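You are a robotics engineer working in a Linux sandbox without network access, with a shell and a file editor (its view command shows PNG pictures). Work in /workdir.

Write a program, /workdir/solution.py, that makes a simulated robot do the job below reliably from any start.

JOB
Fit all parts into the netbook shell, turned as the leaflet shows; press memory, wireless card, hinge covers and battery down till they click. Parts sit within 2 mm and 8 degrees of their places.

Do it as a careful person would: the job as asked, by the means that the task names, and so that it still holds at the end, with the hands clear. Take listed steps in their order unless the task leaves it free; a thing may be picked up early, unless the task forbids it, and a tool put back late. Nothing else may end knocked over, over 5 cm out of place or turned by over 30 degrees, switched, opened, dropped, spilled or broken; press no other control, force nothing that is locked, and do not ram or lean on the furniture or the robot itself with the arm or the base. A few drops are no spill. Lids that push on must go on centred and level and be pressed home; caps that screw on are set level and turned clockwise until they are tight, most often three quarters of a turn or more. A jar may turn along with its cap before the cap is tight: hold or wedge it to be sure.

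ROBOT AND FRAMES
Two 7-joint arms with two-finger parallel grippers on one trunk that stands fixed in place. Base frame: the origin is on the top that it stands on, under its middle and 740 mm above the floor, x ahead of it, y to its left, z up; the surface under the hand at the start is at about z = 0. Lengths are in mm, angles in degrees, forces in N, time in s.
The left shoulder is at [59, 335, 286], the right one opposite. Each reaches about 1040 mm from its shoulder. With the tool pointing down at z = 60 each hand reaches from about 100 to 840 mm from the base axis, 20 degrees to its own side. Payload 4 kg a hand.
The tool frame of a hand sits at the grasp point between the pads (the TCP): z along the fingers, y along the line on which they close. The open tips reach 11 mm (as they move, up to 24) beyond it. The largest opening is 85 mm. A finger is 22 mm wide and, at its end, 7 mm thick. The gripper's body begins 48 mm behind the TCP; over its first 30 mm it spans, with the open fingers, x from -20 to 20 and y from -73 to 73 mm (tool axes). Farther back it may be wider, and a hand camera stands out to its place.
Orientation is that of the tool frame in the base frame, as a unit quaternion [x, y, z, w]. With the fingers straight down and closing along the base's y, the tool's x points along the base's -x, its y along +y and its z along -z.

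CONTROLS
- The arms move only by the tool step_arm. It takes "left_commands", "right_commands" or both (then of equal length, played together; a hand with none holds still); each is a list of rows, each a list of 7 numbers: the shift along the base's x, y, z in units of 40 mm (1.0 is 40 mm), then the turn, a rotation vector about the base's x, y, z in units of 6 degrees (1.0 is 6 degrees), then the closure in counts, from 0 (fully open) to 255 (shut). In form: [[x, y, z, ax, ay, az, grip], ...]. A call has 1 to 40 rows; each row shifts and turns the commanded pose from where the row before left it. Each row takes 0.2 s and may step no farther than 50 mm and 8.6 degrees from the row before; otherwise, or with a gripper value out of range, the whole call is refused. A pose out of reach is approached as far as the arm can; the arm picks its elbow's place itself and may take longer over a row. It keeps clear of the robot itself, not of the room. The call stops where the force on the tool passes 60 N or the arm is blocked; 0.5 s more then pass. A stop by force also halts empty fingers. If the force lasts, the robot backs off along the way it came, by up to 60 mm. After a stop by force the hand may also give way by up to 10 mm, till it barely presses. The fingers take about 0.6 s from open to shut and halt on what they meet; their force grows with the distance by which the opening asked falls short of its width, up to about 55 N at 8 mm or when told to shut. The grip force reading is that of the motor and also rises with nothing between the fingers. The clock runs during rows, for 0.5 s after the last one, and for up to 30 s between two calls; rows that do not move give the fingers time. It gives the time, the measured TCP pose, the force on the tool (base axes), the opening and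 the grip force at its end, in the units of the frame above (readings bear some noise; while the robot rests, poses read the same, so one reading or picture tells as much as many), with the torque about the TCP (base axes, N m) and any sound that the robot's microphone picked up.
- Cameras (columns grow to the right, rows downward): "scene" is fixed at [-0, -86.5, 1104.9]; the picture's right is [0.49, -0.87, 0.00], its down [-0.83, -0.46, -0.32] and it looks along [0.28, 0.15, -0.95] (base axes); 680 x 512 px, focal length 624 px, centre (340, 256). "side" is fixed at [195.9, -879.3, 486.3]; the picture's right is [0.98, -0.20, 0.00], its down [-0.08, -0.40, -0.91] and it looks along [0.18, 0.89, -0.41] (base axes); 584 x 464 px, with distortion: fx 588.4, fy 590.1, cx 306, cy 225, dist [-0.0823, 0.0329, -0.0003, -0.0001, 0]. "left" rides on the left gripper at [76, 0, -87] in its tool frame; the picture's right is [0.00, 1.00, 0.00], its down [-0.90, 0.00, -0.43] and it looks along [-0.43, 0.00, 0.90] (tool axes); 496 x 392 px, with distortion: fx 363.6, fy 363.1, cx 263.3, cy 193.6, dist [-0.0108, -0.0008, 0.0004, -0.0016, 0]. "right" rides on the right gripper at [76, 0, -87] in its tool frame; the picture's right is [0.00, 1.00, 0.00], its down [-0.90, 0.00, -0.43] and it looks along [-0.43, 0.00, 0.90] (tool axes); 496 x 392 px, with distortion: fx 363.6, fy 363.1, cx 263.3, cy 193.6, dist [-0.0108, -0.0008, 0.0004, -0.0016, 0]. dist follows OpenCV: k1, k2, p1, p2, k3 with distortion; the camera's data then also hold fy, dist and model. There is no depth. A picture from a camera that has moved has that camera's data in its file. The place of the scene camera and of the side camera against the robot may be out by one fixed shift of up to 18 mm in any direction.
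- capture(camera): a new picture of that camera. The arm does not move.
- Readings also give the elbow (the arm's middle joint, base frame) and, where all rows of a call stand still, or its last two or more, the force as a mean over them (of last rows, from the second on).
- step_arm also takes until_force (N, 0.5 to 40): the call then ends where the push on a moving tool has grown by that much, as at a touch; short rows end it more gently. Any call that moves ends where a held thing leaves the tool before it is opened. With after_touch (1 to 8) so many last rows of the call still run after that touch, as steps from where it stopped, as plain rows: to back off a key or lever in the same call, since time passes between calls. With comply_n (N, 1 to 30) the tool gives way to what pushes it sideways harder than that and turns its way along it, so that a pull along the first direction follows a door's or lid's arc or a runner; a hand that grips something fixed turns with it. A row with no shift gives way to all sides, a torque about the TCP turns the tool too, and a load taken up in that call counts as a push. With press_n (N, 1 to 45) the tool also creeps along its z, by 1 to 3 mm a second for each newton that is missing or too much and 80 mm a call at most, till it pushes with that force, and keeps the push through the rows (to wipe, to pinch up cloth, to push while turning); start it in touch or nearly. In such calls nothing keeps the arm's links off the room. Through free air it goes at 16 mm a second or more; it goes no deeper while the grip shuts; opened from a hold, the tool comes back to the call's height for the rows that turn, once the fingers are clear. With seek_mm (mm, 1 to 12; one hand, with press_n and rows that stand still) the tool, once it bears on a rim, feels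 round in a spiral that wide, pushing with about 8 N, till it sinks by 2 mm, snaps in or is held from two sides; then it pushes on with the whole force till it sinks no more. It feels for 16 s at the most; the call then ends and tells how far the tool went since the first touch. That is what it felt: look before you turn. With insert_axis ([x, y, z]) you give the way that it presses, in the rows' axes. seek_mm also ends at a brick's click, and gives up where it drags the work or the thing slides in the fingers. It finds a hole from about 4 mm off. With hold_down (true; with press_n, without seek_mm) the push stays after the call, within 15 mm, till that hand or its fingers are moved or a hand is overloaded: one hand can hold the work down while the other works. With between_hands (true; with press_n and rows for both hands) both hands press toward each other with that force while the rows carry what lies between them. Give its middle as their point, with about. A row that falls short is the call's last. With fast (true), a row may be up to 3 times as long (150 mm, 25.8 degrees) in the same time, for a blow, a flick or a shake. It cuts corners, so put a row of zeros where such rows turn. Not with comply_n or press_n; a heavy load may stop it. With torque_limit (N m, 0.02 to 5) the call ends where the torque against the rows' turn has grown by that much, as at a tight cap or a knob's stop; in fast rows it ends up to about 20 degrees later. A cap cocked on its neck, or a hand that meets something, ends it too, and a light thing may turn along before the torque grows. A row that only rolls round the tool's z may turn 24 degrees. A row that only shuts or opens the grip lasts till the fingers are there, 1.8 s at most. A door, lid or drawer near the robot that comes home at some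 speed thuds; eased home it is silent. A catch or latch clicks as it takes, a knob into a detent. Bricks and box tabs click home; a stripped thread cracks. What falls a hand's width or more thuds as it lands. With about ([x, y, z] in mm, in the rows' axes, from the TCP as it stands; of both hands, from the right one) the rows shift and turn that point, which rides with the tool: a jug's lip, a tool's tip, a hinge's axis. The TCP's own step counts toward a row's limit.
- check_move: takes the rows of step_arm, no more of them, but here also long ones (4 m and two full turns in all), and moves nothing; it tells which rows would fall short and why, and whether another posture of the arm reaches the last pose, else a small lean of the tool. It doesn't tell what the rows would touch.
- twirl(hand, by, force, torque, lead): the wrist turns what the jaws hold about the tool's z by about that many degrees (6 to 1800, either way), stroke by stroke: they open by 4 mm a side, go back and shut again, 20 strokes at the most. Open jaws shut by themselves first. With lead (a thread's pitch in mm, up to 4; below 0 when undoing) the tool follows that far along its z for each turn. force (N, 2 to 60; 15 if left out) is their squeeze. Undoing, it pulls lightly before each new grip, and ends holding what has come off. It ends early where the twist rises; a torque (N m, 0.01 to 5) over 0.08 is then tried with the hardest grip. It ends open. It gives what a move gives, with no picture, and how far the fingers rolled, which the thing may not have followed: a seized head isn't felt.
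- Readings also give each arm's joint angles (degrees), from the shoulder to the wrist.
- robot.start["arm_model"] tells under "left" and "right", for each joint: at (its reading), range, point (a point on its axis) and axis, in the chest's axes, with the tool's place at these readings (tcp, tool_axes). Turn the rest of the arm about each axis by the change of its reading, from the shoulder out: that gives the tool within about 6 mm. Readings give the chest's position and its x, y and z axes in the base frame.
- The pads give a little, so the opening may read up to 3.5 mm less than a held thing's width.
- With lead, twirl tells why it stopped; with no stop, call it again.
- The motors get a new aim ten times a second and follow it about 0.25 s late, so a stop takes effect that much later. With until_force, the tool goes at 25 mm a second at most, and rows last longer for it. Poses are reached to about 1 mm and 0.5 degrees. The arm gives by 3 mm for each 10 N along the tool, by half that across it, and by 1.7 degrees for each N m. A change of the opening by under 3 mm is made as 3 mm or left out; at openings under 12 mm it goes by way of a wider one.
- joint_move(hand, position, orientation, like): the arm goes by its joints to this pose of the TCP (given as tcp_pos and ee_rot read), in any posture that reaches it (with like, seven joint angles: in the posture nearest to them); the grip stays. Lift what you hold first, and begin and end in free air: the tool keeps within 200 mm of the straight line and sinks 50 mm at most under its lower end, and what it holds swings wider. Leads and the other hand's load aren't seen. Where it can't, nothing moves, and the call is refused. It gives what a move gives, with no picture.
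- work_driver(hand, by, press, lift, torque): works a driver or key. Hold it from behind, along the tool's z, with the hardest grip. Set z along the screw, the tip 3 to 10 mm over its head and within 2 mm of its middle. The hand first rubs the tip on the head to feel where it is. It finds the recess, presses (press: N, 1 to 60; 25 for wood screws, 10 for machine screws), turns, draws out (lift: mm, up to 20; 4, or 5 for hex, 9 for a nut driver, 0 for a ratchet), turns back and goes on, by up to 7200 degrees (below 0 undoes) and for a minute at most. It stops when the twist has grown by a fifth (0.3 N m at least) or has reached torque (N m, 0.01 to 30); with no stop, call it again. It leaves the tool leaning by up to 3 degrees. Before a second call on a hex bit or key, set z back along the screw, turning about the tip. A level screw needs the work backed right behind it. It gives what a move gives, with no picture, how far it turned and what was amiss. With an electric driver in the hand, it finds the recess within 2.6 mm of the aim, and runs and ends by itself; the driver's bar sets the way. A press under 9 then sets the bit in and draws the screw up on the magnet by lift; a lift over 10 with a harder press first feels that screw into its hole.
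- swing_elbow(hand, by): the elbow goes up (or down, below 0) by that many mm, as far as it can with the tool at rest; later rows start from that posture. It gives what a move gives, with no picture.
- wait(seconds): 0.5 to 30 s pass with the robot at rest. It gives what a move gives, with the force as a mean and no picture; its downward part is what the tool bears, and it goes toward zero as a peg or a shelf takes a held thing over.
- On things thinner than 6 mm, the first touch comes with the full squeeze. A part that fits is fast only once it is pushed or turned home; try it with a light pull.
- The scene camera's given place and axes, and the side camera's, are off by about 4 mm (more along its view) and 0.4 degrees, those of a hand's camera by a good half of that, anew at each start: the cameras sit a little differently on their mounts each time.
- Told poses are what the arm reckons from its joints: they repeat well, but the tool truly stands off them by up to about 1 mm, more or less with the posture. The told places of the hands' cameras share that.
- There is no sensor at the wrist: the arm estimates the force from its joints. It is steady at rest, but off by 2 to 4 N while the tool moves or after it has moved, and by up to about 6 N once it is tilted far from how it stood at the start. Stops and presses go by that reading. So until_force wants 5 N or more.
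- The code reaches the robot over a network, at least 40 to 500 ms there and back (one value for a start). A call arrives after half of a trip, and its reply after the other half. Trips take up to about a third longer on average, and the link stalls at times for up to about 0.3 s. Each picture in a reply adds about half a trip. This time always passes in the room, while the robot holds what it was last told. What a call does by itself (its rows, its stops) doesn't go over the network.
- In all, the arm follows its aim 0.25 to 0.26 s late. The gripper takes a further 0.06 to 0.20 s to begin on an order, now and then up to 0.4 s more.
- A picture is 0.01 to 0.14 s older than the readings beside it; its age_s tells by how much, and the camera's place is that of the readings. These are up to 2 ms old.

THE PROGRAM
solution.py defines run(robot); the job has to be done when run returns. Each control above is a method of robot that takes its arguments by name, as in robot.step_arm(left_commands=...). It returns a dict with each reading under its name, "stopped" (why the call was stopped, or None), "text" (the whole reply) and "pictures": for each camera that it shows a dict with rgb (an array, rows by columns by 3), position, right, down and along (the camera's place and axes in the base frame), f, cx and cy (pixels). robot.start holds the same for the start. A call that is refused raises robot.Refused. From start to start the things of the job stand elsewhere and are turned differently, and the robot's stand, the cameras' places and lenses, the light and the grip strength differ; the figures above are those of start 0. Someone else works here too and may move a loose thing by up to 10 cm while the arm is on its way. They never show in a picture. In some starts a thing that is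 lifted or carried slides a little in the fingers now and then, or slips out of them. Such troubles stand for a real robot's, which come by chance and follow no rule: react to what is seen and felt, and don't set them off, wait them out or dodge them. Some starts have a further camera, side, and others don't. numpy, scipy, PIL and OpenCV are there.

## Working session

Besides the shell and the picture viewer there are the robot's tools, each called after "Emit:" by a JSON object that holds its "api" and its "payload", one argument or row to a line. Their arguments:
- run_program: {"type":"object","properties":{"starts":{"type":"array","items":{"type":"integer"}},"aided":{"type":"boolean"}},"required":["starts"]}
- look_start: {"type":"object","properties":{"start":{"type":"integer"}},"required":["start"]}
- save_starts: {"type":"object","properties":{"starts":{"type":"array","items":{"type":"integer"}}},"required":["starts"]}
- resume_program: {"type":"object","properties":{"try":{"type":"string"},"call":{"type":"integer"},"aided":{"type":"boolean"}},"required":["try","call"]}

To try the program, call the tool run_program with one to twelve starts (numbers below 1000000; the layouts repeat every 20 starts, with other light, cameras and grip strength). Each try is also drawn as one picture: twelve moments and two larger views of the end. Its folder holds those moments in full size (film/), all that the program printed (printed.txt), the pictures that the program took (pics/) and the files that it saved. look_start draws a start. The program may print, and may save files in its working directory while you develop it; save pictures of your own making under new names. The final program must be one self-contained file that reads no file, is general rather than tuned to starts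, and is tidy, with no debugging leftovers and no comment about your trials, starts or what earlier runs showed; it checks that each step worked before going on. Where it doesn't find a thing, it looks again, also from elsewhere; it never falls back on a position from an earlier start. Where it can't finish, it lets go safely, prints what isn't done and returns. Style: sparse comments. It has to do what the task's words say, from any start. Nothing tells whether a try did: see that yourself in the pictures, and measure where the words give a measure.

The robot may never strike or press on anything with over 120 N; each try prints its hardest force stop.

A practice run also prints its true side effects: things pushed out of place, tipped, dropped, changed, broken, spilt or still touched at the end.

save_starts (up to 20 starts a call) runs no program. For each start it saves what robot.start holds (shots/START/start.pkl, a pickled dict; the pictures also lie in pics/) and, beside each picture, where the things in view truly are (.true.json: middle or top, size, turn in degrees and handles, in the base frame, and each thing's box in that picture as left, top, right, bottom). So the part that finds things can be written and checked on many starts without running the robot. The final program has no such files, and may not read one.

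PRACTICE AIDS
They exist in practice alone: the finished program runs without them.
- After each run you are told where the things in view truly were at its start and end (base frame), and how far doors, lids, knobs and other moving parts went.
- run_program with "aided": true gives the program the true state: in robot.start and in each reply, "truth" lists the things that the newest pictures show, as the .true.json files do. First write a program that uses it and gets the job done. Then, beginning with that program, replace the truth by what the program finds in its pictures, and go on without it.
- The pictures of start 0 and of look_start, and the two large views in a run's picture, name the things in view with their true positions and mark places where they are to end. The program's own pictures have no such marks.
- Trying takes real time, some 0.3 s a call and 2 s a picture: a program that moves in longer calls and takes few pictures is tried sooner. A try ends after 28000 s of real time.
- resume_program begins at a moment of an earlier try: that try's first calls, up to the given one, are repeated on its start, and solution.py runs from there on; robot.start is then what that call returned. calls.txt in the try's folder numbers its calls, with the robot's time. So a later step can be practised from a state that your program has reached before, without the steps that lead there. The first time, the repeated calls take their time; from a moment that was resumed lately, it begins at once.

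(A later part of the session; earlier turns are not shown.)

```bash
cd /workdir && cat src/h_plan.py && cat c17.py && cat t22.py
```

```text
# ---------------------------------------------------------------- choosing a grasp and a place to set down

RELEASE = 1.7
LEAST_DEPTH = 4.7


class Grasp:
    """The tool turned by R on a grip, and shifted across it by offset; tips is where they first reach the faces."""

    def __init__(self, kind, grip, R, face, offset):
        self.width = grip.size[1]
        self.x, z = (face @ R[:, ::2] - [offset, 0]).T
        self.x, z = self.x[np.abs(self.x) <= 11], z[np.abs(self.x) <= 11]
        self.usable = len(z) > 0 and abs(self.x.mean()) < 6.5
        if self.usable:
            self.z = z - z.min() + 0.25
            self.tips = frame(R, grip.middle + R @ [offset, 0, z.min() - 0.25])
            self.deepest = min(10.0, self.z.max() + 0.25)
            self.balance = apply(inv(self.tips), kind.model.middle)[0]
            self.base = grip.cost

    def cost(self, depth):
        held = self.z <= depth
        bite = 2 * (depth - self.z[held].mean()) if held.any() else 0.0
        if bite < 0.9:
            return math.inf
        x = self.x[held]
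        return (self.base + 7 / bite + 0.06 * abs(x.mean() - self.balance) + 0.08 * abs(x.mean())
                + 0.04 * max(0.0, 14 - np.ptp(x)))

    def tool(self, depth):
        return backed(self.tips, tip_reach(self.width) - depth)


@functools.lru_cache(maxsize=None)
def grasps_of(kind):
    """Lists of grasps, one list for each way of turning the tool."""
    families = []
    for grip in kind.grips:
        up = UP if abs(grip.axis[2]) < 0.5 else np.array([0.0, 1.0, 0.0])
        u, v = (np.linspace(0.25 - s / 2, s / 2 - 0.25, max(2, round(s / step))) for s, step in zip(grip.size[::2], (1, 0.5)))
        face = (u[:, None, None] * np.cross(grip.axis, up) + v[:, None] * up).reshape(-1, 3)
        for y, pitch in itertools.product((grip.axis, -grip.axis), np.arange(32) * 11.25):
            z = turn(pitch * y) @ -up
            families.append((np.c_[np.cross(y, z), y, z], grip, face))
    return families


def room(cloud, tips, width, spare, margin, inner):
    """How much further the fingers, opened by spare a side, could go in before they met the cloud."""
    q = (cloud - tips[:3, 3]) @ tips[:3, :3]
    x, y = np.abs(q[:, 0]), np.abs(q[:, 1]) - width / 2
    beyond = y - spare - 7 - margin
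    lift = np.where((beyond > 0) | (x > 11 + margin), 13 + np.maximum(beyond, 0) / 0.64, 0)
    return (q[:, 2] + lift)[(y > inner) & (beyond < 23) & (x < 13 + margin)].min(initial=99.0)


class Plan:
    """Take the thing with hand, the tool at grasp in its frame, and bring it to target; seat is None on a detour.
    The fingers stand off by spare before they shut, and touch down with the thing still drop above its target."""

    def __init__(self, cost, hand, family, grasp, width, spare, drop, target, seat):
        self.cost, self.hand, self.family, self.grasp = cost, hand, family, grasp
        self.width, self.spare, self.drop, self.target, self.seat = width, spare, drop, target, seat


class Planner:
    OFFSETS = (0, 2, -2, 4, -4, 6, -6, 9, -9, 12, -12, 14.5, -14.5)

    def __init__(self, bench, hands, thing, penalties):
        self.bench, self.hands, self.thing, self.penalties = bench, hands, thing, penalties
        self.kind = thing.kind
        self.heights = bench.heights(thing)
        self.around = bench.cloud(thing.middle, self.kind.model.radius + 42, thing)
        self.own = thing.cloud()
        self.families = grasps_of(self.kind)
        self.picks = functools.lru_cache(maxsize=None)(self.picks)
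        self.strains = {}

    def rough_tool(self, family, pose):
        R, grip, _ = self.families[family]
        return pose @ backed(frame(R, grip.middle), tip_reach(grip.size[1]))

    def strain(self, hand, T):
        key = hand.side, (T.round(2) + 0.0).tobytes()
        if key not in self.strains:
            self.strains[key] = max(hand.strain(T), hand.strain(backed(T, 30))) + hand.parked + self.penalties[hand]
        return self.strains[key]

    def clear(self, T):
        return self.bench.headroom(self.heights, [T, backed(T, 30), raised(T, 30)], WRIST.cloud).min() > 4

    def picks(self, family):
        """For one way of turning the tool: each grasp with the depth that the fingers reach, their spare and its cost."""
        R, grip, face = self.families[family]
        found = []
        for offset in self.OFFSETS:
            grasp = Grasp(self.kind, grip, R, face, offset)
            if not grasp.usable:
                continue
            tips = self.thing.pose @ grasp.tips
            for spare, margin, cost in ((4.0, 1.5, 0.0), (2.5, 1.0, 0.7), (1.7, 0.5, 1.6)):
                depth = min(grasp.deepest, room(self.around, tips, grasp.width, spare, margin, -margin) - 0.4,
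                            room(self.own, tips, grasp.width, spare, margin, 0.5) - 0.4)
                if grasp.cost(depth) < math.inf:
                    found.append((grasp, depth, spare, cost))
                if depth == grasp.deepest:
                    break
        return found

    def best_grasp(self, family, target, cloud, drop):
        """The cheapest grasp of a family that has room both where the thing lies and at target."""
        best, there = None, {}
        for grasp, depth, spare, cost in self.picks(family):
            if grasp not in there:
                there[grasp] = room(cloud, target @ grasp.tips, grasp.width, RELEASE, 0.6, -0.6) - 0.5
            depth = min(depth, max(there[grasp], min(LEAST_DEPTH, there[grasp] + drop)))
            cost += grasp.cost(depth) + 0.5 * max(0.0, depth - there[grasp])
            if cost < (best[0] if best else math.inf):
                best = cost, grasp.tool(depth), grasp.width, spare, max(0.0, depth - there[grasp] - 0.5)
        if best and self.clear(self.thing.pose @ best[1]) and self.clear(target @ best[1]):
            return best
        return None

    def choose(self, options, cloud_at, seat):
        best = None
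        for cost, hand, family, target in sorted(options, key=lambda option: option[0])[:400]:
            if best and cost + 0.7 >= best.cost:
                break
            found = self.best_grasp(family, target, cloud_at(target), 2.8 if seat else 0.0)
            if found and (not best or cost + found[0] < best.cost):
                best = Plan(cost + found[0], hand, family, *found[1:], target, seat)
        return best

    def takes(self, most_lean):
        """Each hand and family with which the thing is in reach where it lies, and the cost of that."""
        for family in range(len(self.families)):
            T = self.rough_tool(family, self.thing.pose)
            if lean_of(T) < most_lean and abs(T[2, 1]) < 0.62:
                for hand in self.hands:
                    cost = self.strain(hand, T) + lean_of(T) / 15 + self.families[family][1].cost + self.penalties[hand, family]
                    if cost < math.inf:
                        yield hand, family, cost

    def straight(self, seat):
        """The best plan that takes the thing right to its seat, or None."""
        options, targets = [], seat.poses()
        for hand, family, cost in self.takes(42):
            winding = hand.posture(self.rough_tool(family, self.thing.pose)).winding
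            for target in targets:
                if (target[2, :3] @ self.families[family][0][:, 2]) < -0.92:
                    T = self.rough_tool(family, target)
                    more = self.strain(hand, T) + lean_of(T) / 7
                    if more < math.inf:
                        options.append((cost + more + abs(hand.posture(T).winding - winding) / 200, hand, family, target))
        cloud = self.bench.cloud(apply(targets[0], self.kind.model.middle), self.kind.model.radius + 42, self.thing)
        return self.choose(options, lambda target: cloud, seat)

    def outcome(self, family):
        """The cost and the tool's pitch with which the thing is best set down in this grasp, upright if it can be.
        A card that lies upside down can only be stood on its edge, to tip over from there."""
        options = [(math.inf, 0.0)]
        for pitch in np.arange(-3, 7) * 11.25:
            rest, fall = self.kind.resting(self.families[family][0] @ tool_turn(0, pitch)[2])
            if fall < (24 if rest[2] > 0.9 else 13) and pitch < 50:
                options.append((25 * (1 - rest[2]) + abs(pitch) / 15 + fall / 5, pitch))
            elif fall < 84 and self.kind in CARDS:
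                options.append((20 + abs(pitch) / 15 + fall / 5, pitch))
        return min(options)

    def detour(self, seat):
        """The best plan that sets the thing down in a free spot, from where it is easier to fit; or None."""
        goal = seat.poses()[0][:3, 3]
        spots = {hand: free_spots(self.bench, self.heights, self.hands, hand, self.thing, goal) for hand in self.hands}
        takes = []
        for hand, family, cost in self.takes(52):
            more, pitch = self.outcome(family)
            if more < math.inf and spots[hand]:
                takes.append((cost + more + spots[hand][0][0], hand, family, pitch, cost + more))
        options = []
        takes = (take for take in sorted(takes, key=lambda take: take[0])
                 if any(self.clear(self.thing.pose @ pick[0].tool(pick[1])) for pick in self.picks(take[2])[:2]))
        for _, hand, family, pitch, cost in itertools.islice(takes, 12):
            for (more, spot), yaw in itertools.product(spots[hand], range(0, 360, 30)):
                R = tool_turn(yaw, pitch) @ self.families[family][0].T
                target = raised(lying(self.kind, R, spot), 1.3 * max(0.0, pitch - 52))
                more += self.strain(hand, self.rough_tool(family, target)) + 2 * norm(turn_of(
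                    seat.nearest(target)[:3, :3] @ target[:3, :3].T)) / 180
                if more < math.inf:
                    options.append((cost + more, hand, family, target))
        cloud = functools.lru_cache(maxsize=None)(
            lambda x, y: self.bench.cloud(np.array([x, y, 0]), self.kind.model.radius + 42, self.thing))
        return self.choose(options, lambda target: cloud(*apply(target, self.kind.model.middle)[:2].round()), None)


def lying(kind, R, spot):
    """The pose turned by R in which the middle is over spot and the lowest corner level with it."""
    p = spot - R @ kind.model.middle
    p[2] = spot[2] - (kind.model.corners @ R[2]).min()
    return frame(R, p)


def free_spots(bench, heights, hands, hand, thing, goal):
    """A few flat, free spots that hand reaches, each with a cost that is low where the way on to goal is easy."""
    def strain(arm, p):
        span = np.linalg.norm(p + UP * (arm.wrist + 25) - arm.shoulder, axis=-1)
        return (np.maximum(0, span - 560) + np.maximum(0, 380 - span)) / 50 + np.where((span > 700) | (span < 270), 50, 0)

    levels = bench.table + np.array([MAT_THICKNESS, 0.0])
    free = bench.CELL * np.array([ndimage.distance_transform_edt((np.abs(heights - level) < 1) & ~bench.uneven)
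                                  for level in levels])
    p = np.dstack([bench.grid, levels[free.argmax(0)]])
    need = thing.kind.model.radius + 12
    cost = (strain(hand, p) + np.min([strain(arm, p) + strain(arm, goal) for arm in hands], 0) + free.argmax(0)
            + np.maximum(0, need + 70 - free.max(0)) / 30 + np.linalg.norm(p - goal, axis=-1) / 300)
    outlying = (free.argmax(0) == 1) & (np.linalg.norm(p - bench.things[0].middle, axis=-1) > 300)
    cost[outlying | (free.max(0) < need) | (np.linalg.norm(p - thing.middle, axis=-1) < 30)] = math.inf
    spots = []
    while len(spots) < 4 and cost.min() < 50:
        ij = np.unravel_index(cost.argmin(), cost.shape)
        spots.append((cost[ij], p[ij]))
        cost[np.linalg.norm(p - p[ij], axis=-1) < 70] = math.inf
    return spots
from m21 import *
def desc(plan,th): return plan and (plan.hand.side,plan.family,round(plan.cost,1),plan.width,plan.spare,'seat' if plan.seat else (plan.target[:3,3].round(),round(tilt_of(plan.target))),round(lean_of(th.pose@plan.grasp)),round(lean_of(plan.target@plan.grasp)))
j,V,S=rjob(19,68,111);b=j.bench
th=next(t for t in b.loose() if t.kind is BUFFER);seat=next(s for s in j.seats if s.kind is BUFFER and not s.thing)
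print(th.middle,tilt_of(th.pose),desc(j.plan_for(th,seat,collections.Counter()),th))
for o in [s.thing for s in j.seats if s.thing]:
    g=KDTree(o.cloud()[:,:2]).query(th.cloud()[:,:2])[0].min()
    if g<14:
        p0=desc(j.plan_for(o,seat,collections.Counter()),o) if o.kind is not BUFFER else None
        b.things.remove(o);print(' without',o.kind.name,round(g,1),desc(j.plan_for(th,seat,collections.Counter()),th),'| its own',p0);b.things.append(o)
from c15 import prep
C=pickle.load(open('v/cases.pkl','rb'))
for c in (C[8],C[12],C[23]):
    b,V,kind,P=prep(c);x=sightings(b,kind,P,4,V,10)[0]
    j,_,S=rjob(c[0],c[1],c[4][0]);b=j.bench;b.things=[t for t in b.things if not(t.kind is kind and not t.seat)];th=Thing(kind,x.pose);b.things.append(th)
    seat=next(s for s in j.seats if s.kind is kind);t=time.time()
    print(c[:3],round(tilt_of(th.pose)),desc(j.plan_for(th,seat,collections.Counter()),th),round(time.time()-t,1))
    th.pose=lying(kind,turn([180,0,0]),np.array([*apply(b.things[0].pose,[-230,-20,0])[:2],b.table+8]));print('   on the mat',desc(j.plan_for(th,seat,collections.Counter()),th))
# t22.py run starts : replays the survey's detect + chart, and the first inspections of the coin
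from m21 import *
run=int(sys.argv[1])
for st in map(int,sys.argv[2:]):
    t0=time.time()
    V,S=rviews(run,st,lambda c:c['tag'] in('first','over','survey','calib') and not any(s for _,_,s in c['things']))
    first=next(c for c in S if c['tag'].startswith('inspect'))
    r=Fake(st%20);j=Job(r);b=j.bench;b.table=first['table'];b.things=[Thing(KINDS[n],T) for n,T,_ in first['things'][:2]];j.shell.thing=b.things[0]
    b.place_wall(b.things[0].pose)
    j.chart(V);detect(b,[seat.kind for seat in j.seats]+[STRIP,STRIP,PAD],V);j.chart(V)
    old=[Thing(KINDS[n],T) for n,T,_ in first['things'][2:]];msg=[]
    for t in old:
        d=min([norm(t.middle-u.middle) for u in b.things if u.kind is t.kind]+[999])
        if d>4: msg.append('%s %.0f'%(t.kind.name,d))
    for u in b.things[2:]:
        d=min([norm(t.middle-u.middle) for t in old if u.kind is t.kind]+[999])
        if d>4: msg.append('new %s %.0f'%(u.kind.name,d))
    hs=[]
    for t in b.loose():
        near=np.linalg.norm(b.grid-t.middle[:2],axis=-1)<t.kind.model.radius+20
        if b.hull[near].max()>b.table+14: hs.append('%s %.0f'%(t.kind.name,b.hull[near].max()))
    print(st,'missing',[k.name for k in j.missing()],msg,'| hull',hs,'%.0fs'%(time.time()-t0),flush=True)
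    ks=[k for k,c in enumerate(S) if c['tag']=='inspect coin cell']
    groups=[ks[i:i+3] for i in range(0,len(ks),3)]
    for g in groups[:0]:
        W,_=rviews(run,st,lambda c:c['n'] in [S[k]['n'] for k in g])
        j.bench=b2=rbench(S[g[0]]);th=next(t for t in b2.things if t.kind is COIN)
        best=j.study(th,W);after=next((T for n,T,_ in S[g[-1]+1]['things'] if n=='coin cell'),None)
        print('   coin',g,best.kind.name,best.middle,'tilt %.0f c%.2f e%.2f q%.2f'%(tilt_of(best.pose),best.colours,best.edges,best.quality),None if after is None else apply(after,COIN.model.middle)-best.middle,flush=True)
```

```bash
cd /workdir && cat src/k_job.py src/l_run.py
```

```text
# ---------------------------------------------------------------- the job

class Job(Scout):
    def put(self, thing, pose):
        """Notes a new pose, for thing and for all that is seated on it."""
        change = pose @ inv(thing.pose)
        thing.pose = pose
        for other in self.bench.things:
            if other.seat and other.seat.on.thing is thing:
                self.put(other, change @ other.pose)

    def track(self, seat, views):
        """Refits the shell, and what bears seat; tells whether the shell is about where it was."""
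        shell = self.shell.thing
        level = flat(*shell.pose[:2, 3], self.bench.table + MAT_THICKNESS, yaw_of(shell.pose))
        built = [shell] + [other.thing for other in self.seats if other.thing]
        model, screens = Assembly(built), self.bench.screens(SHELL, level, built)
        fit = fit_edges(model, likeliest(model, level, views, screens), views, (2, 1), (1, 1, 0.6, 0.15, 0.15, 0.5), screens)
        note('shell', fit, shell.pose)
        if fit.score < (0.28 if SHELL.apart(fit.pose, level) < 2 else 0.36):
            return False
        self.put(shell, fit.pose)
        if seat.on and seat.on.on:
            base = seat.on.thing
            slack = 0.5, 0.5, 0.15, 0.1, 0.1, 25 / base.kind.model.radius
            fit = self.refit(base, views, (2, 1), slack, prior=seat.on.nearest(base.pose))
            note('base', fit, seat.on.nearest(base.pose))
            self.put(base, fit.pose)
        return True

    def find_shell_again(self, hand):
        """Looks for the shell from on high; tells whether it was found."""
        shell = self.shell.thing
        last = shell.pose
        for pose in (last, last @ flat(0, -100)):
            tag('shell again')
            view = hand.glance(pose[:3, 3], 420, side=UP)
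            if view and not self.track(self.shell, [view]):
                guess = guess_shell(self.bench, [view])
                guess = guess @ flat(0, 0, 0, 180 * (guess[:2, 0] @ pose[:2, 0] < 0))
                self.put(shell, self.refit(shell, [view], (8, 5, 3), (8, 8, 0.6, 0.1, 0.1, 4), guess).pose)
            if view and self.track(self.shell, [view]):
                return True
            self.put(shell, last)
        return False

    def regain_shell(self):
        if not any(self.find_shell_again(self.use(hand)) for hand in sorted(self.hands, key=lambda hand: hand.parked)):
            raise Stuck('the shell is no longer to be seen')

    def reach_for(self, thing, plan, views):
        """Brings the open fingers over thing, having looked at it with their own camera; tells whether the arm could."""
        hand = self.use(plan.hand)
        tag('own view')
        for _ in range(2 - sum(view.side == hand.side for view in views)):
            views += filter(None, [hand.glance(thing.middle, thing.range, [view for view in views if view.side == hand.side])])
        hand.open_to(plan.width + 2 * plan.spare)
        tool = thing.pose @ plan.grasp
        stops = [backed(tool, 15), tool, raised(tool, 30)]
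        return hand.travel(hand.lifted(backed(tool, 30), thing.middle[2] + 22)) and hand.foresees(stops) and hand.can(stops)

    def take(self, thing, plan, views):
        """Grips thing and lifts it; tells whether it is held."""
        hand = plan.hand
        tag('pregrasp')
        view, before = hand.look(), thing.middle
        own = [other for other in views if other.side == hand.side] + [view]
        if min(self.touch_up(thing, pictures) for pictures in (own, [view])) < 0.3 or norm(thing.middle - before) > 4:
            return False
        tool = thing.pose @ plan.grasp
        near = backed(tool, max(0.0, tip_reach(plan.width) - apply(inv(tool), thing.kind.model.corners)[:, 2].min()) + 3)
        near = max(near, backed(tool, 14), key=lambda T: T[:3, 3] @ tool[:3, 2])
        hand.approach(near, tool[:3, 2])
        for share in (1.0, 0.6):
            if norm((inv(near) @ hand.pose)[:2, 3]) > 0.6:
                hand.home_in(near, share)
        short = hand.feel(tool, tool[:3, 2], 8)
        note('at grasp', twist_between(tool, hand.pose))
        if short < 2:
            hand.jaws(plan.width - (3.3 if thing.kind is BUFFER else 8))
        if hand.squeeze < 3 or not -5 < hand.width - plan.width < 1.5:
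            hand.jaws(plan.width + 2 * plan.spare)
            hand.move(backed(hand.goal, 30), step=15)
            return False
        hold, pinch = inv(hand.pose) @ thing.pose, apply(plan.grasp, UP * tip_reach(plan.width))
        squared = turn_onto(hold[:3, :3] @ plan.grasp[:3, 1], [0, 1, 0]) @ hold[:3, :3]
        hand.hold = hand.grasped = frame(squared, apply(hold, pinch) * [1, 0, 1] - squared @ pinch)
        hand.held, hand.part_width, hand.grip_width = thing, plan.width, hand.width
        if self.bench.gap_under(thing.kind, thing.pose) > 3 or tilt_of(thing.pose) > 3:
            self.bench.uneven[self.bench.cells(thing.cloud())] = True
        hand.move(raised(hand.goal, 6), hand.lifted(raised(hand.goal, 20)), step=12)
        return True

    def in_hand(self, hand):
        """Refits the held thing's pose in the fingers, allowing for a slide if it fits badly; returns the picture."""
        thing, view = hand.held, hand.look()
        tips = frame(None, UP * tip_reach(hand.part_width))
        usual = view.tool @ hand.grasped

        def fitted(start, slack):
            return self.refit(thing, [view], (4, 2, 1), stiffness_in(hand.grasped, tips[:3, 3], slack), view.tool @ start, usual)

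        fit = fitted(hand.hold, (0.8, 0.3, 0.4, 0.4, thing.kind.model.radius / 30, 0.7))
        slid = max((fitted(nudged(tips, [0, 0, z, 0, pitch, 0]) @ inv(tips) @ hand.grasped, (1, 0.3, 5, 0.4, 8, 0.7))
                    for z, pitch in ((0, 0), (3.5, 0), (7, 0), (-3.5, 0), (2, 15), (2, -15))), key=lambda other: other.score)
        note('in hand', fit, usual)
        note('   free', slid, usual)
        astray = norm((fit.pose - usual)[:3] @ np.r_[thing.kind.model.middle, 1]) > 1.2
        needed = -0.02 if astray else min(0.4 * fit.score + 0.05, 1.8 / math.sqrt(fit.count + 1))
        if slid.count > 0.7 * fit.count and slid.score > fit.score + needed:
            note('   slid', slid, usual)
            fit, hand.grasped = slid, inv(view.tool) @ slid.pose
        thing.pose, hand.hold = fit.pose, inv(view.tool) @ fit.pose
        return view

    def let_go(self, hand):
        thing, hand.held = hand.held, None
        thing.pose = hand.pose @ hand.hold
        hand.move(frame(hand.goal[:3, :3], [*hand.goal[:2, 3], max(hand.goal[2, 3], hand.pose[2, 3] - 0.5)]), rest=0)
        hand.jaws(hand.part_width + 2 * RELEASE)
        away = backed(hand.goal, 14)
        hand.move(away, hand.lifted(away), step=12)

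    def set_down(self, hand, target):
        """Tells whether it could set the held thing down like this."""
        if not hand.travel(hand.lifted(target @ inv(hand.hold))):
            return False
        tag('set down')
        self.in_hand(hand)
        end = target @ inv(hand.hold)
        hand.approach(raised(end, 6), -UP)
        hand.feel(raised(end, -1.5), -UP, 7)
        self.let_go(hand)
        return True

    def put_aside(self, hand, origin=None):
        """Sets the held thing down where it came from, or else in a free spot, or else right where it is."""
        bench, thing = self.bench, hand.held
        hand.move(hand.lifted(hand.goal), step=12)
        if origin is not None and norm((origin - self.shell.thing.pose)[:2, 3]) > 150 and self.set_down(hand, origin):
            return
        spots = free_spots(bench, bench.heights(thing), self.hands, hand, thing, self.shell.thing.middle)
        for (_, spot), yaw in itertools.product(spots, (0, 60, -60)):
            if self.set_down(hand, lying(thing.kind, rz(yaw) @ (hand.goal @ hand.hold)[:3, :3], spot)):
                return
        hand.feel(raised(hand.pose, -CRUISE - 3), -UP, 7)
        self.let_go(hand)

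    def align(self, hand, plan, wary):
        """Brings the held part just above its seat, by sight; returns the tool's pose with the part in the seat,
        or None if it is wary and has lost sight of the shell."""
        seat, corners = plan.seat, hand.held.kind.model.corners
        hover = seat.rim + 2
        end = seat.nearest(plan.target) @ inv(hand.hold)
        hand.approach(raised(end, hover), -UP)
        for k in range(7):
            tag('hover')
            if not self.track(seat, [self.in_hand(hand)]) and wary:
                return None
            place = seat.nearest(plan.target)
            end, off = place @ inv(hand.hold), apply(hand.pose @ hand.hold - raised(place, hover), corners)
            note('off', off.mean(0), np.abs(off).max(0))
            if np.linalg.norm(off[:, :2], axis=1).max() < 0.35 + 0.06 * k:
                break
            hand.home_in(raised(end, hover + np.clip(off[:, 2].mean(), 0, 1.5)), 0.6 if k and norm(off.mean(0)) < 1.2 else 1.0)
        return end

    def insert(self, hand, plan):
        """Lowers the held part into its seat and lets go; tells whether it went in."""
        seat, descents = plan.seat, 0
        allowed = max(plan.drop + 1.6, seat.rim - 6)
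        for attempt in range(5):
            if descents == 3 or not hand.travel(hand.lifted(seat.nearest(plan.target) @ inv(hand.hold))):
                break
            tag('carry')
            snaps, wary = hand.snaps, attempt - descents < 2
            end = self.align(hand, plan, wary) if self.track(seat, [self.in_hand(hand)]) or not wary else None
            if end is None:
                hand.move(hand.lifted(hand.goal), step=12)
                if self.find_shell_again(hand):
                    continue
                break
            short = hand.feel(raised(end, plan.drop - 1), -UP, 9) + plan.drop - 1
            note('down', short, (hand.pose - end)[:3, 3], hand.force)
            if short > allowed and descents and hand.snaps == snaps:
                hand.seek(9)
                short = hand.pose[2, 3] - end[2, 3]
                note('sought', short, (hand.pose - end)[:3, 3], hand.force)
            seat.clicked = seat.kind in CLICKING and hand.snaps > snaps
            if short < allowed or seat.clicked:
                self.let_go(hand)
                return True
            descents += 1
            hand.move(raised(hand.goal, seat.rim + 6 - short), step=6)
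        return False

    def sits(self, seat, views):
        """Whether these pictures show the seat's part in it."""
        thing = seat.thing
        place = seat.nearest(thing.pose)
        fit = self.refit(thing, views, (4, 2, 1), (2, 2, 2, 3, 3, 3), place)
        good = fit.score > 0.33 and seat.takes(fit.pose)
        note(('sits ' if good else 'SITS NOT ') + thing.kind.name, fit, place)
        self.put(thing, place if good else fit.pose)
        return good

    def check(self, seat):
        """Looks closely at a seated part, and counts it as loose again if it isn't in its place."""
        tag('check ' + seat.kind.name)
        views = []
        for _ in range(2):
            views += self.views_of(seat.thing.middle, seat.thing.range, 2)
            if not self.track(seat, views):
                self.regain_shell()
                views = []
            elif self.sits(seat, views):
                return
        self.vacate(seat)

    def bears(self, seat):
        return any(other.on is seat and other.thing for other in self.seats)

    def vacate(self, seat):
        for other in self.seats:
            if other.on is seat and other.thing:
                self.vacate(other)
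        seat.thing.seat, seat.thing, seat.clicked = None, None, False

    def plan_for(self, thing, seat, penalties):
        """A plan that takes thing to seat, or else to a free spot; if there is none, low unknown things by it are doubted."""
        bench = self.bench
        near = np.linalg.norm(bench.grid - thing.middle[:2], axis=-1) < thing.kind.model.radius + 40
        for doubted in (False, near & (bench.hull < bench.table + 30)):
            bench.hull = np.where(doubted, bench.table, bench.hull)
            planner = Planner(bench, self.hands, thing, penalties)
            plan = (thing.kind is seat.kind and planner.straight(seat)) or planner.detour(seat)
            if plan:
                return plan
        return None

    def handle(self, thing, seat, views, penalties):
        """Takes thing to seat, or a step nearer to it; tells whether there was a way to try."""
        for _ in range(8):
            plan = self.plan_for(thing, seat, penalties)
            note('PLAN', thing.kind.name, plan and (plan.hand.side, plan.family, round(plan.cost, 1), plan.width, plan.spare, round(plan.drop, 1), 'seat' if plan.seat else plan.target[:3, 3], plan.grasp[:3, 3], round(lean_of(thing.pose @ plan.grasp)), round(lean_of(plan.target @ plan.grasp))))
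            if not plan:
                return False
            if self.reach_for(thing, plan, views):
                self.carry(thing, plan, views, penalties)
                return True
            note('BARRED')
            penalties[plan.hand, plan.family] += 10
            penalties[plan.hand] += 1
        return False

    def carry(self, thing, plan, views, penalties):
        hand, seat, origin = plan.hand, plan.seat, thing.pose
        penalties[hand, plan.family] += 1
        try:
            if not self.take(thing, plan, views):
                note('NOT TAKEN')
                return
            if not (self.insert(hand, plan) if seat else self.set_down(hand, plan.target)):
                note('PUT ASIDE')
                penalties[hand, plan.family] += 3
                thing.refused = bool(seat)
                self.put_aside(hand, origin)
                if seat:
                    seat.refusals += 1
                    self.review()
            elif seat:
                seat.thing, thing.seat = thing, seat
                if not seat.clicked:
                    self.check(seat)
        except Slipped:
            note('SLIPPED')
            self.let_go(hand)
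            spot = thing.middle
            spot[2] = min(self.bench.heights(thing)[self.bench.cells(spot)], spot[2])
            thing.pose = lying(thing.kind, thing.pose[:3, :3], spot)

    def make_room(self, thing, seat):
        """Moves one of the parts that lie close to thing out of the way, even out of its seat."""
        def gap(other):
            return KDTree(other.cloud()[:, :2]).query(thing.cloud()[:, :2])[0].min() + 33 * bool(other.seat)

        seated = [other.thing for other in self.seats
                  if other.thing and other.kind is not seat.kind and not (other.clicked or other is seat.on or self.bears(other))]
        for other in sorted(self.bench.loose() + seated, key=gap):
            if other is not thing and gap(other) < 45:
                if other.seat:
                    self.vacate(other.seat)
                views = self.inspect(other)
                if views and self.handle(other, seat, views, collections.Counter()):
                    return

    def fill(self, seat, anew=False):
        """Gets a part into seat; with anew, one that seems to lie in it already is taken out first."""
        goal, penalties = seat.poses()[0][:3, 3], collections.Counter()
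        searches = impasses = seat.refusals = 0
        note(None if seat.thing else '==== FILL', seat.kind.name)
        for _ in range(10):
            parts = [thing for thing in self.bench.loose() if thing.kind is seat.kind]
            if seat.thing or not seat.on.thing or seat.refusals == 3 or impasses == 5 or (not parts and searches == 2):
                return
            if not parts:
                searches += 1
                self.search(seat.kind)
                continue
            thing = min(parts, key=lambda part: norm(part.middle - goal))
            views = self.inspect(thing, goal)
            if not views or thing.kind is not seat.kind:
                continue
            if norm(thing.pose[:3, 3] - goal) < 25 and self.track(seat, views) and seat.takes(thing.pose) and not anew:
                seat.thing, thing.seat = thing, seat
                self.put(thing, seat.nearest(thing.pose))
            elif not self.handle(thing, seat, views, penalties):
                impasses += 1
                penalties.clear()
                if impasses % 2:
                    self.look_round(thing.middle)
                else:
                    self.make_room(thing, seat)
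            anew = False

    def press(self, seat, along):
        """Presses a seated part down with shut fingers until it clicks; along is where, as a share of its length."""
        thing, model = seat.thing, seat.kind.model
        note('==== PRESS', seat.kind.name)

        def tool(yaw):
            # The wireless card lies at the edge of the board's supports, so it is pressed a little toward them.
            spot = apply(thing.pose, [along * model.size[0], 0, model.high[2]] - np.array([2, 2, 0]) * (seat.kind is WIRELESS))
            return frame(tool_turn(yaw_of(thing.pose) + yaw), spot + UP * tip_reach(0))

        def effort(option):
            hand, T = option[0], tool(option[1])
            return hand.strain(T) + 2 * hand.parked + abs(hand.posture(T).winding - hand.posture(hand.goal).winding) / 120

        for hand, yaw in sorted(itertools.product(self.hands, (0, 90, 180, 270)), key=effort):
            self.use(hand).open_to(0)
            tag('press')
            if hand.travel(hand.lifted(tool(yaw))) and self.track(seat, [hand.look()]):
                break
        else:
            return
        snaps = hand.snaps
        hand.approach(raised(tool(yaw), 1), -UP)
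        rest = hand.force[2]
        for _ in range(12):
            free = hand.move(raised(hand.goal, -2), rest=2)
            note('press', (hand.pose - tool(yaw))[:3, 3], hand.force)
            seat.clicked = hand.snaps > snaps
            if seat.clicked or not free or abs(hand.force[2] - rest) > 46 or hand.pose[2, 3] < tool(yaw)[2, 3] - 5:
                break
        above = shifted(hand.goal, UP * (hand.pose[2, 3] + 6 - hand.goal[2, 3]))
        hand.move(above, hand.lifted(above), step=12)

    def click(self, seat):
        """Presses a seated part home. One that won't click is seated anew, unless it may have clicked by itself before."""
        for last in (False, True):
            for along in (0, -0.2, 0.2):
                if seat.thing and not seat.clicked:
                    self.press(seat, along)
            if seat.thing and not seat.clicked:
                self.check(seat)
            if seat.thing and sum(hand.snaps for hand in self.hands) > sum(other.clicked for other in self.seats):
                seat.clicked = True
            if seat.clicked or last:
                return
            if seat.thing:
                self.vacate(seat)
            self.fill(seat, anew=True)

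    def review(self):
        """Looks at the whole shell once more, and more closely at each part that seems amiss."""
        tag('review')
        views = self.views_of(self.shell.thing.middle, 270, 4)
        if not self.track(self.shell, views):
            self.regain_shell()
            views = self.views_of(self.shell.thing.middle, 270, 4)
        for seat in self.seats:
            if seat.thing and not (self.bears(seat) or seat.clicked or self.sits(seat, views)):
                self.check(seat)

    def undone(self):
        return ([f'{seat.kind.name} not fitted' for seat in self.seats if not seat.thing]
                + [f'{seat.kind.name} not clicked' for seat in self.seats
                   if seat.thing and seat.kind in CLICKING and not seat.clicked])

    def work(self):
        """Goes through the leaflet once, doing whatever is still to do."""
        if not self.surveyed:
            self.survey()
        self.bench.mistaken = []
        for seat in self.seats:
            for due in [seat] + [other for other in self.seats if other.thing]:
                self.fill(due)
        for kind, seat in itertools.product(CLICKING, self.seats):
            if seat.kind is kind and seat.thing and not seat.clicked:
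                self.click(seat)
        self.review()

    def withdraw(self):
        for hand in sorted(self.hands, key=lambda hand: not hand.held):
            try:
                if hand.held:
                    self.put_aside(hand)
            except Slipped:
                self.let_go(hand)
            hand.park()


def run(robot):
    job = Job(robot)
    tag(job)
    for _ in range(3):
        for step in (job.work, job.withdraw):
            try:
                step()
            except Exception as trouble:
                note(traceback.format_exc())
                print('Held up:', repr(trouble))
        if not job.undone():
            print('All parts are fitted, and those that click are pressed home.')
            return
    print('Not done:', '; '.join(job.undone()))
```

```bash
cd /workdir && export OMP_NUM_THREADS=1 OPENBLAS_NUM_THREADS=1 && (nohup python3 t22.py 17 40 41 42 43 44 45 46 47 48 49 > v/t22_a.txt 2>&1 &) ; (nohup python3 t22.py 16 11 13 21 23 29 32 34 36 37 38 > v/t22_b.txt 2>&1 &) ; echo started
```

```text
started
```

```bash
cd /workdir && cat src/a_base.py | sed -n 1,60p && grep -n "def resting" -A14 src/*.py && cat src/c_models.py | sed -n 1,225p | grep -n -i "wireless\|memory\|CARDS\|class Grip\|class Kind" 
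```

```text
"""Fits the parts into the netbook shell, in the leaflet's order, guided by the hand cameras."""
import collections
import functools
import itertools
import math

import cv2
import numpy as np
from scipy import ndimage
from scipy.optimize import least_squares
from scipy.spatial import ConvexHull, KDTree
from scipy.spatial.transform import Rotation


# ---------------------------------------------------------------- frames (mm, degrees)

UP = np.array([0.0, 0.0, 1.0])
DOWN = np.diag([-1.0, 1.0, -1.0])


def norm(v):
    return float(np.linalg.norm(v))


def unit(v):
    v = np.asarray(v, float)
    return v / np.maximum(np.linalg.norm(v, axis=-1, keepdims=True), 1e-12)


def turn(vector):
    return cv2.Rodrigues(np.radians(np.asarray(vector, float)))[0]


def turn_of(R):
    return Rotation.from_matrix(R).as_rotvec(degrees=True)


def rz(angle):
    return turn([0, 0, angle])


def frame(R=None, p=(0, 0, 0)):
    T = np.eye(4)
    if R is not None:
        T[:3, :3] = R
    T[:3, 3] = p
    return T


def flat(x, y, z=0.0, yaw=0.0):
    return frame(rz(yaw), (x, y, z))


def inv(T):
    return frame(T[:3, :3].T, -T[:3, :3].T @ T[:3, 3])


def apply(T, points):
    return np.asarray(points, float) @ T[:3, :3].T + T[:3, 3]

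src/c_models.py:170:    def resting(self, up):
src/c_models.py-171-        """If this direction of it points up: on which of its rests it comes to lie, and through what angle it falls."""
src/c_models.py-172-        ups = np.array([rz(360 * k / (self.turns or 24)) @ up for k in range(self.turns or 24)])
src/c_models.py-173-        if self.flips:
src/c_models.py-174-            ups[:, 2] = np.abs(ups[:, 2])
src/c_models.py-175-        nearness = (ups @ self.rests.T).max(0)
src/c_models.py-176-        return self.rests[nearness.argmax()], math.degrees(math.acos(min(1.0, nearness.max())))
src/c_models.py-177-
src/c_models.py-178-
src/c_models.py-179-ANY_FACE = ((1, 0, 0), (0, 1, 0), (0, 0, -1))
src/c_models.py-180-INLET_ENDS = [frame(np.array([[0, 0, s], [s, 0, 0], [0, 1, 0]]), (9 * s, 0, 10)) for s in (-1, 1)]
src/c_models.py-181-
src/c_models.py-182-SHELL = Kind('shell', shell_solids(), spacing=2.2)
src/c_models.py-183-SPEAKER = Kind('speaker', [box('black', 0, 0, 20, 28, 0, 14.4), mark('metal', circle(0, 0, 16, 20), 14.4),
src/c_models.py-184-                           mark('black', circle(0, 0, 13, 20), 14.4, 2)], grips_block(20, 28, 14.4), 2, rests=ANY_FACE,
109:class Grip:
145:class Kind:
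203:WIRELESS = Kind('wireless card', [box('red', 0, 0, 30, 27, 0, 1.6), mark('gold', oblong(0, -11.7, 26, 3.6), 1.6),
205:MEMORY = Kind('memory module', [box('blue', 0, 0, 67.6, 30, 0, 1.7), mark('gold', oblong(0, -13, 62, 3.6), 1.7)]
223:CARDS = MEMORY, WIRELESS
224:CLICKING = *CARDS, COVER, BATTERY
```

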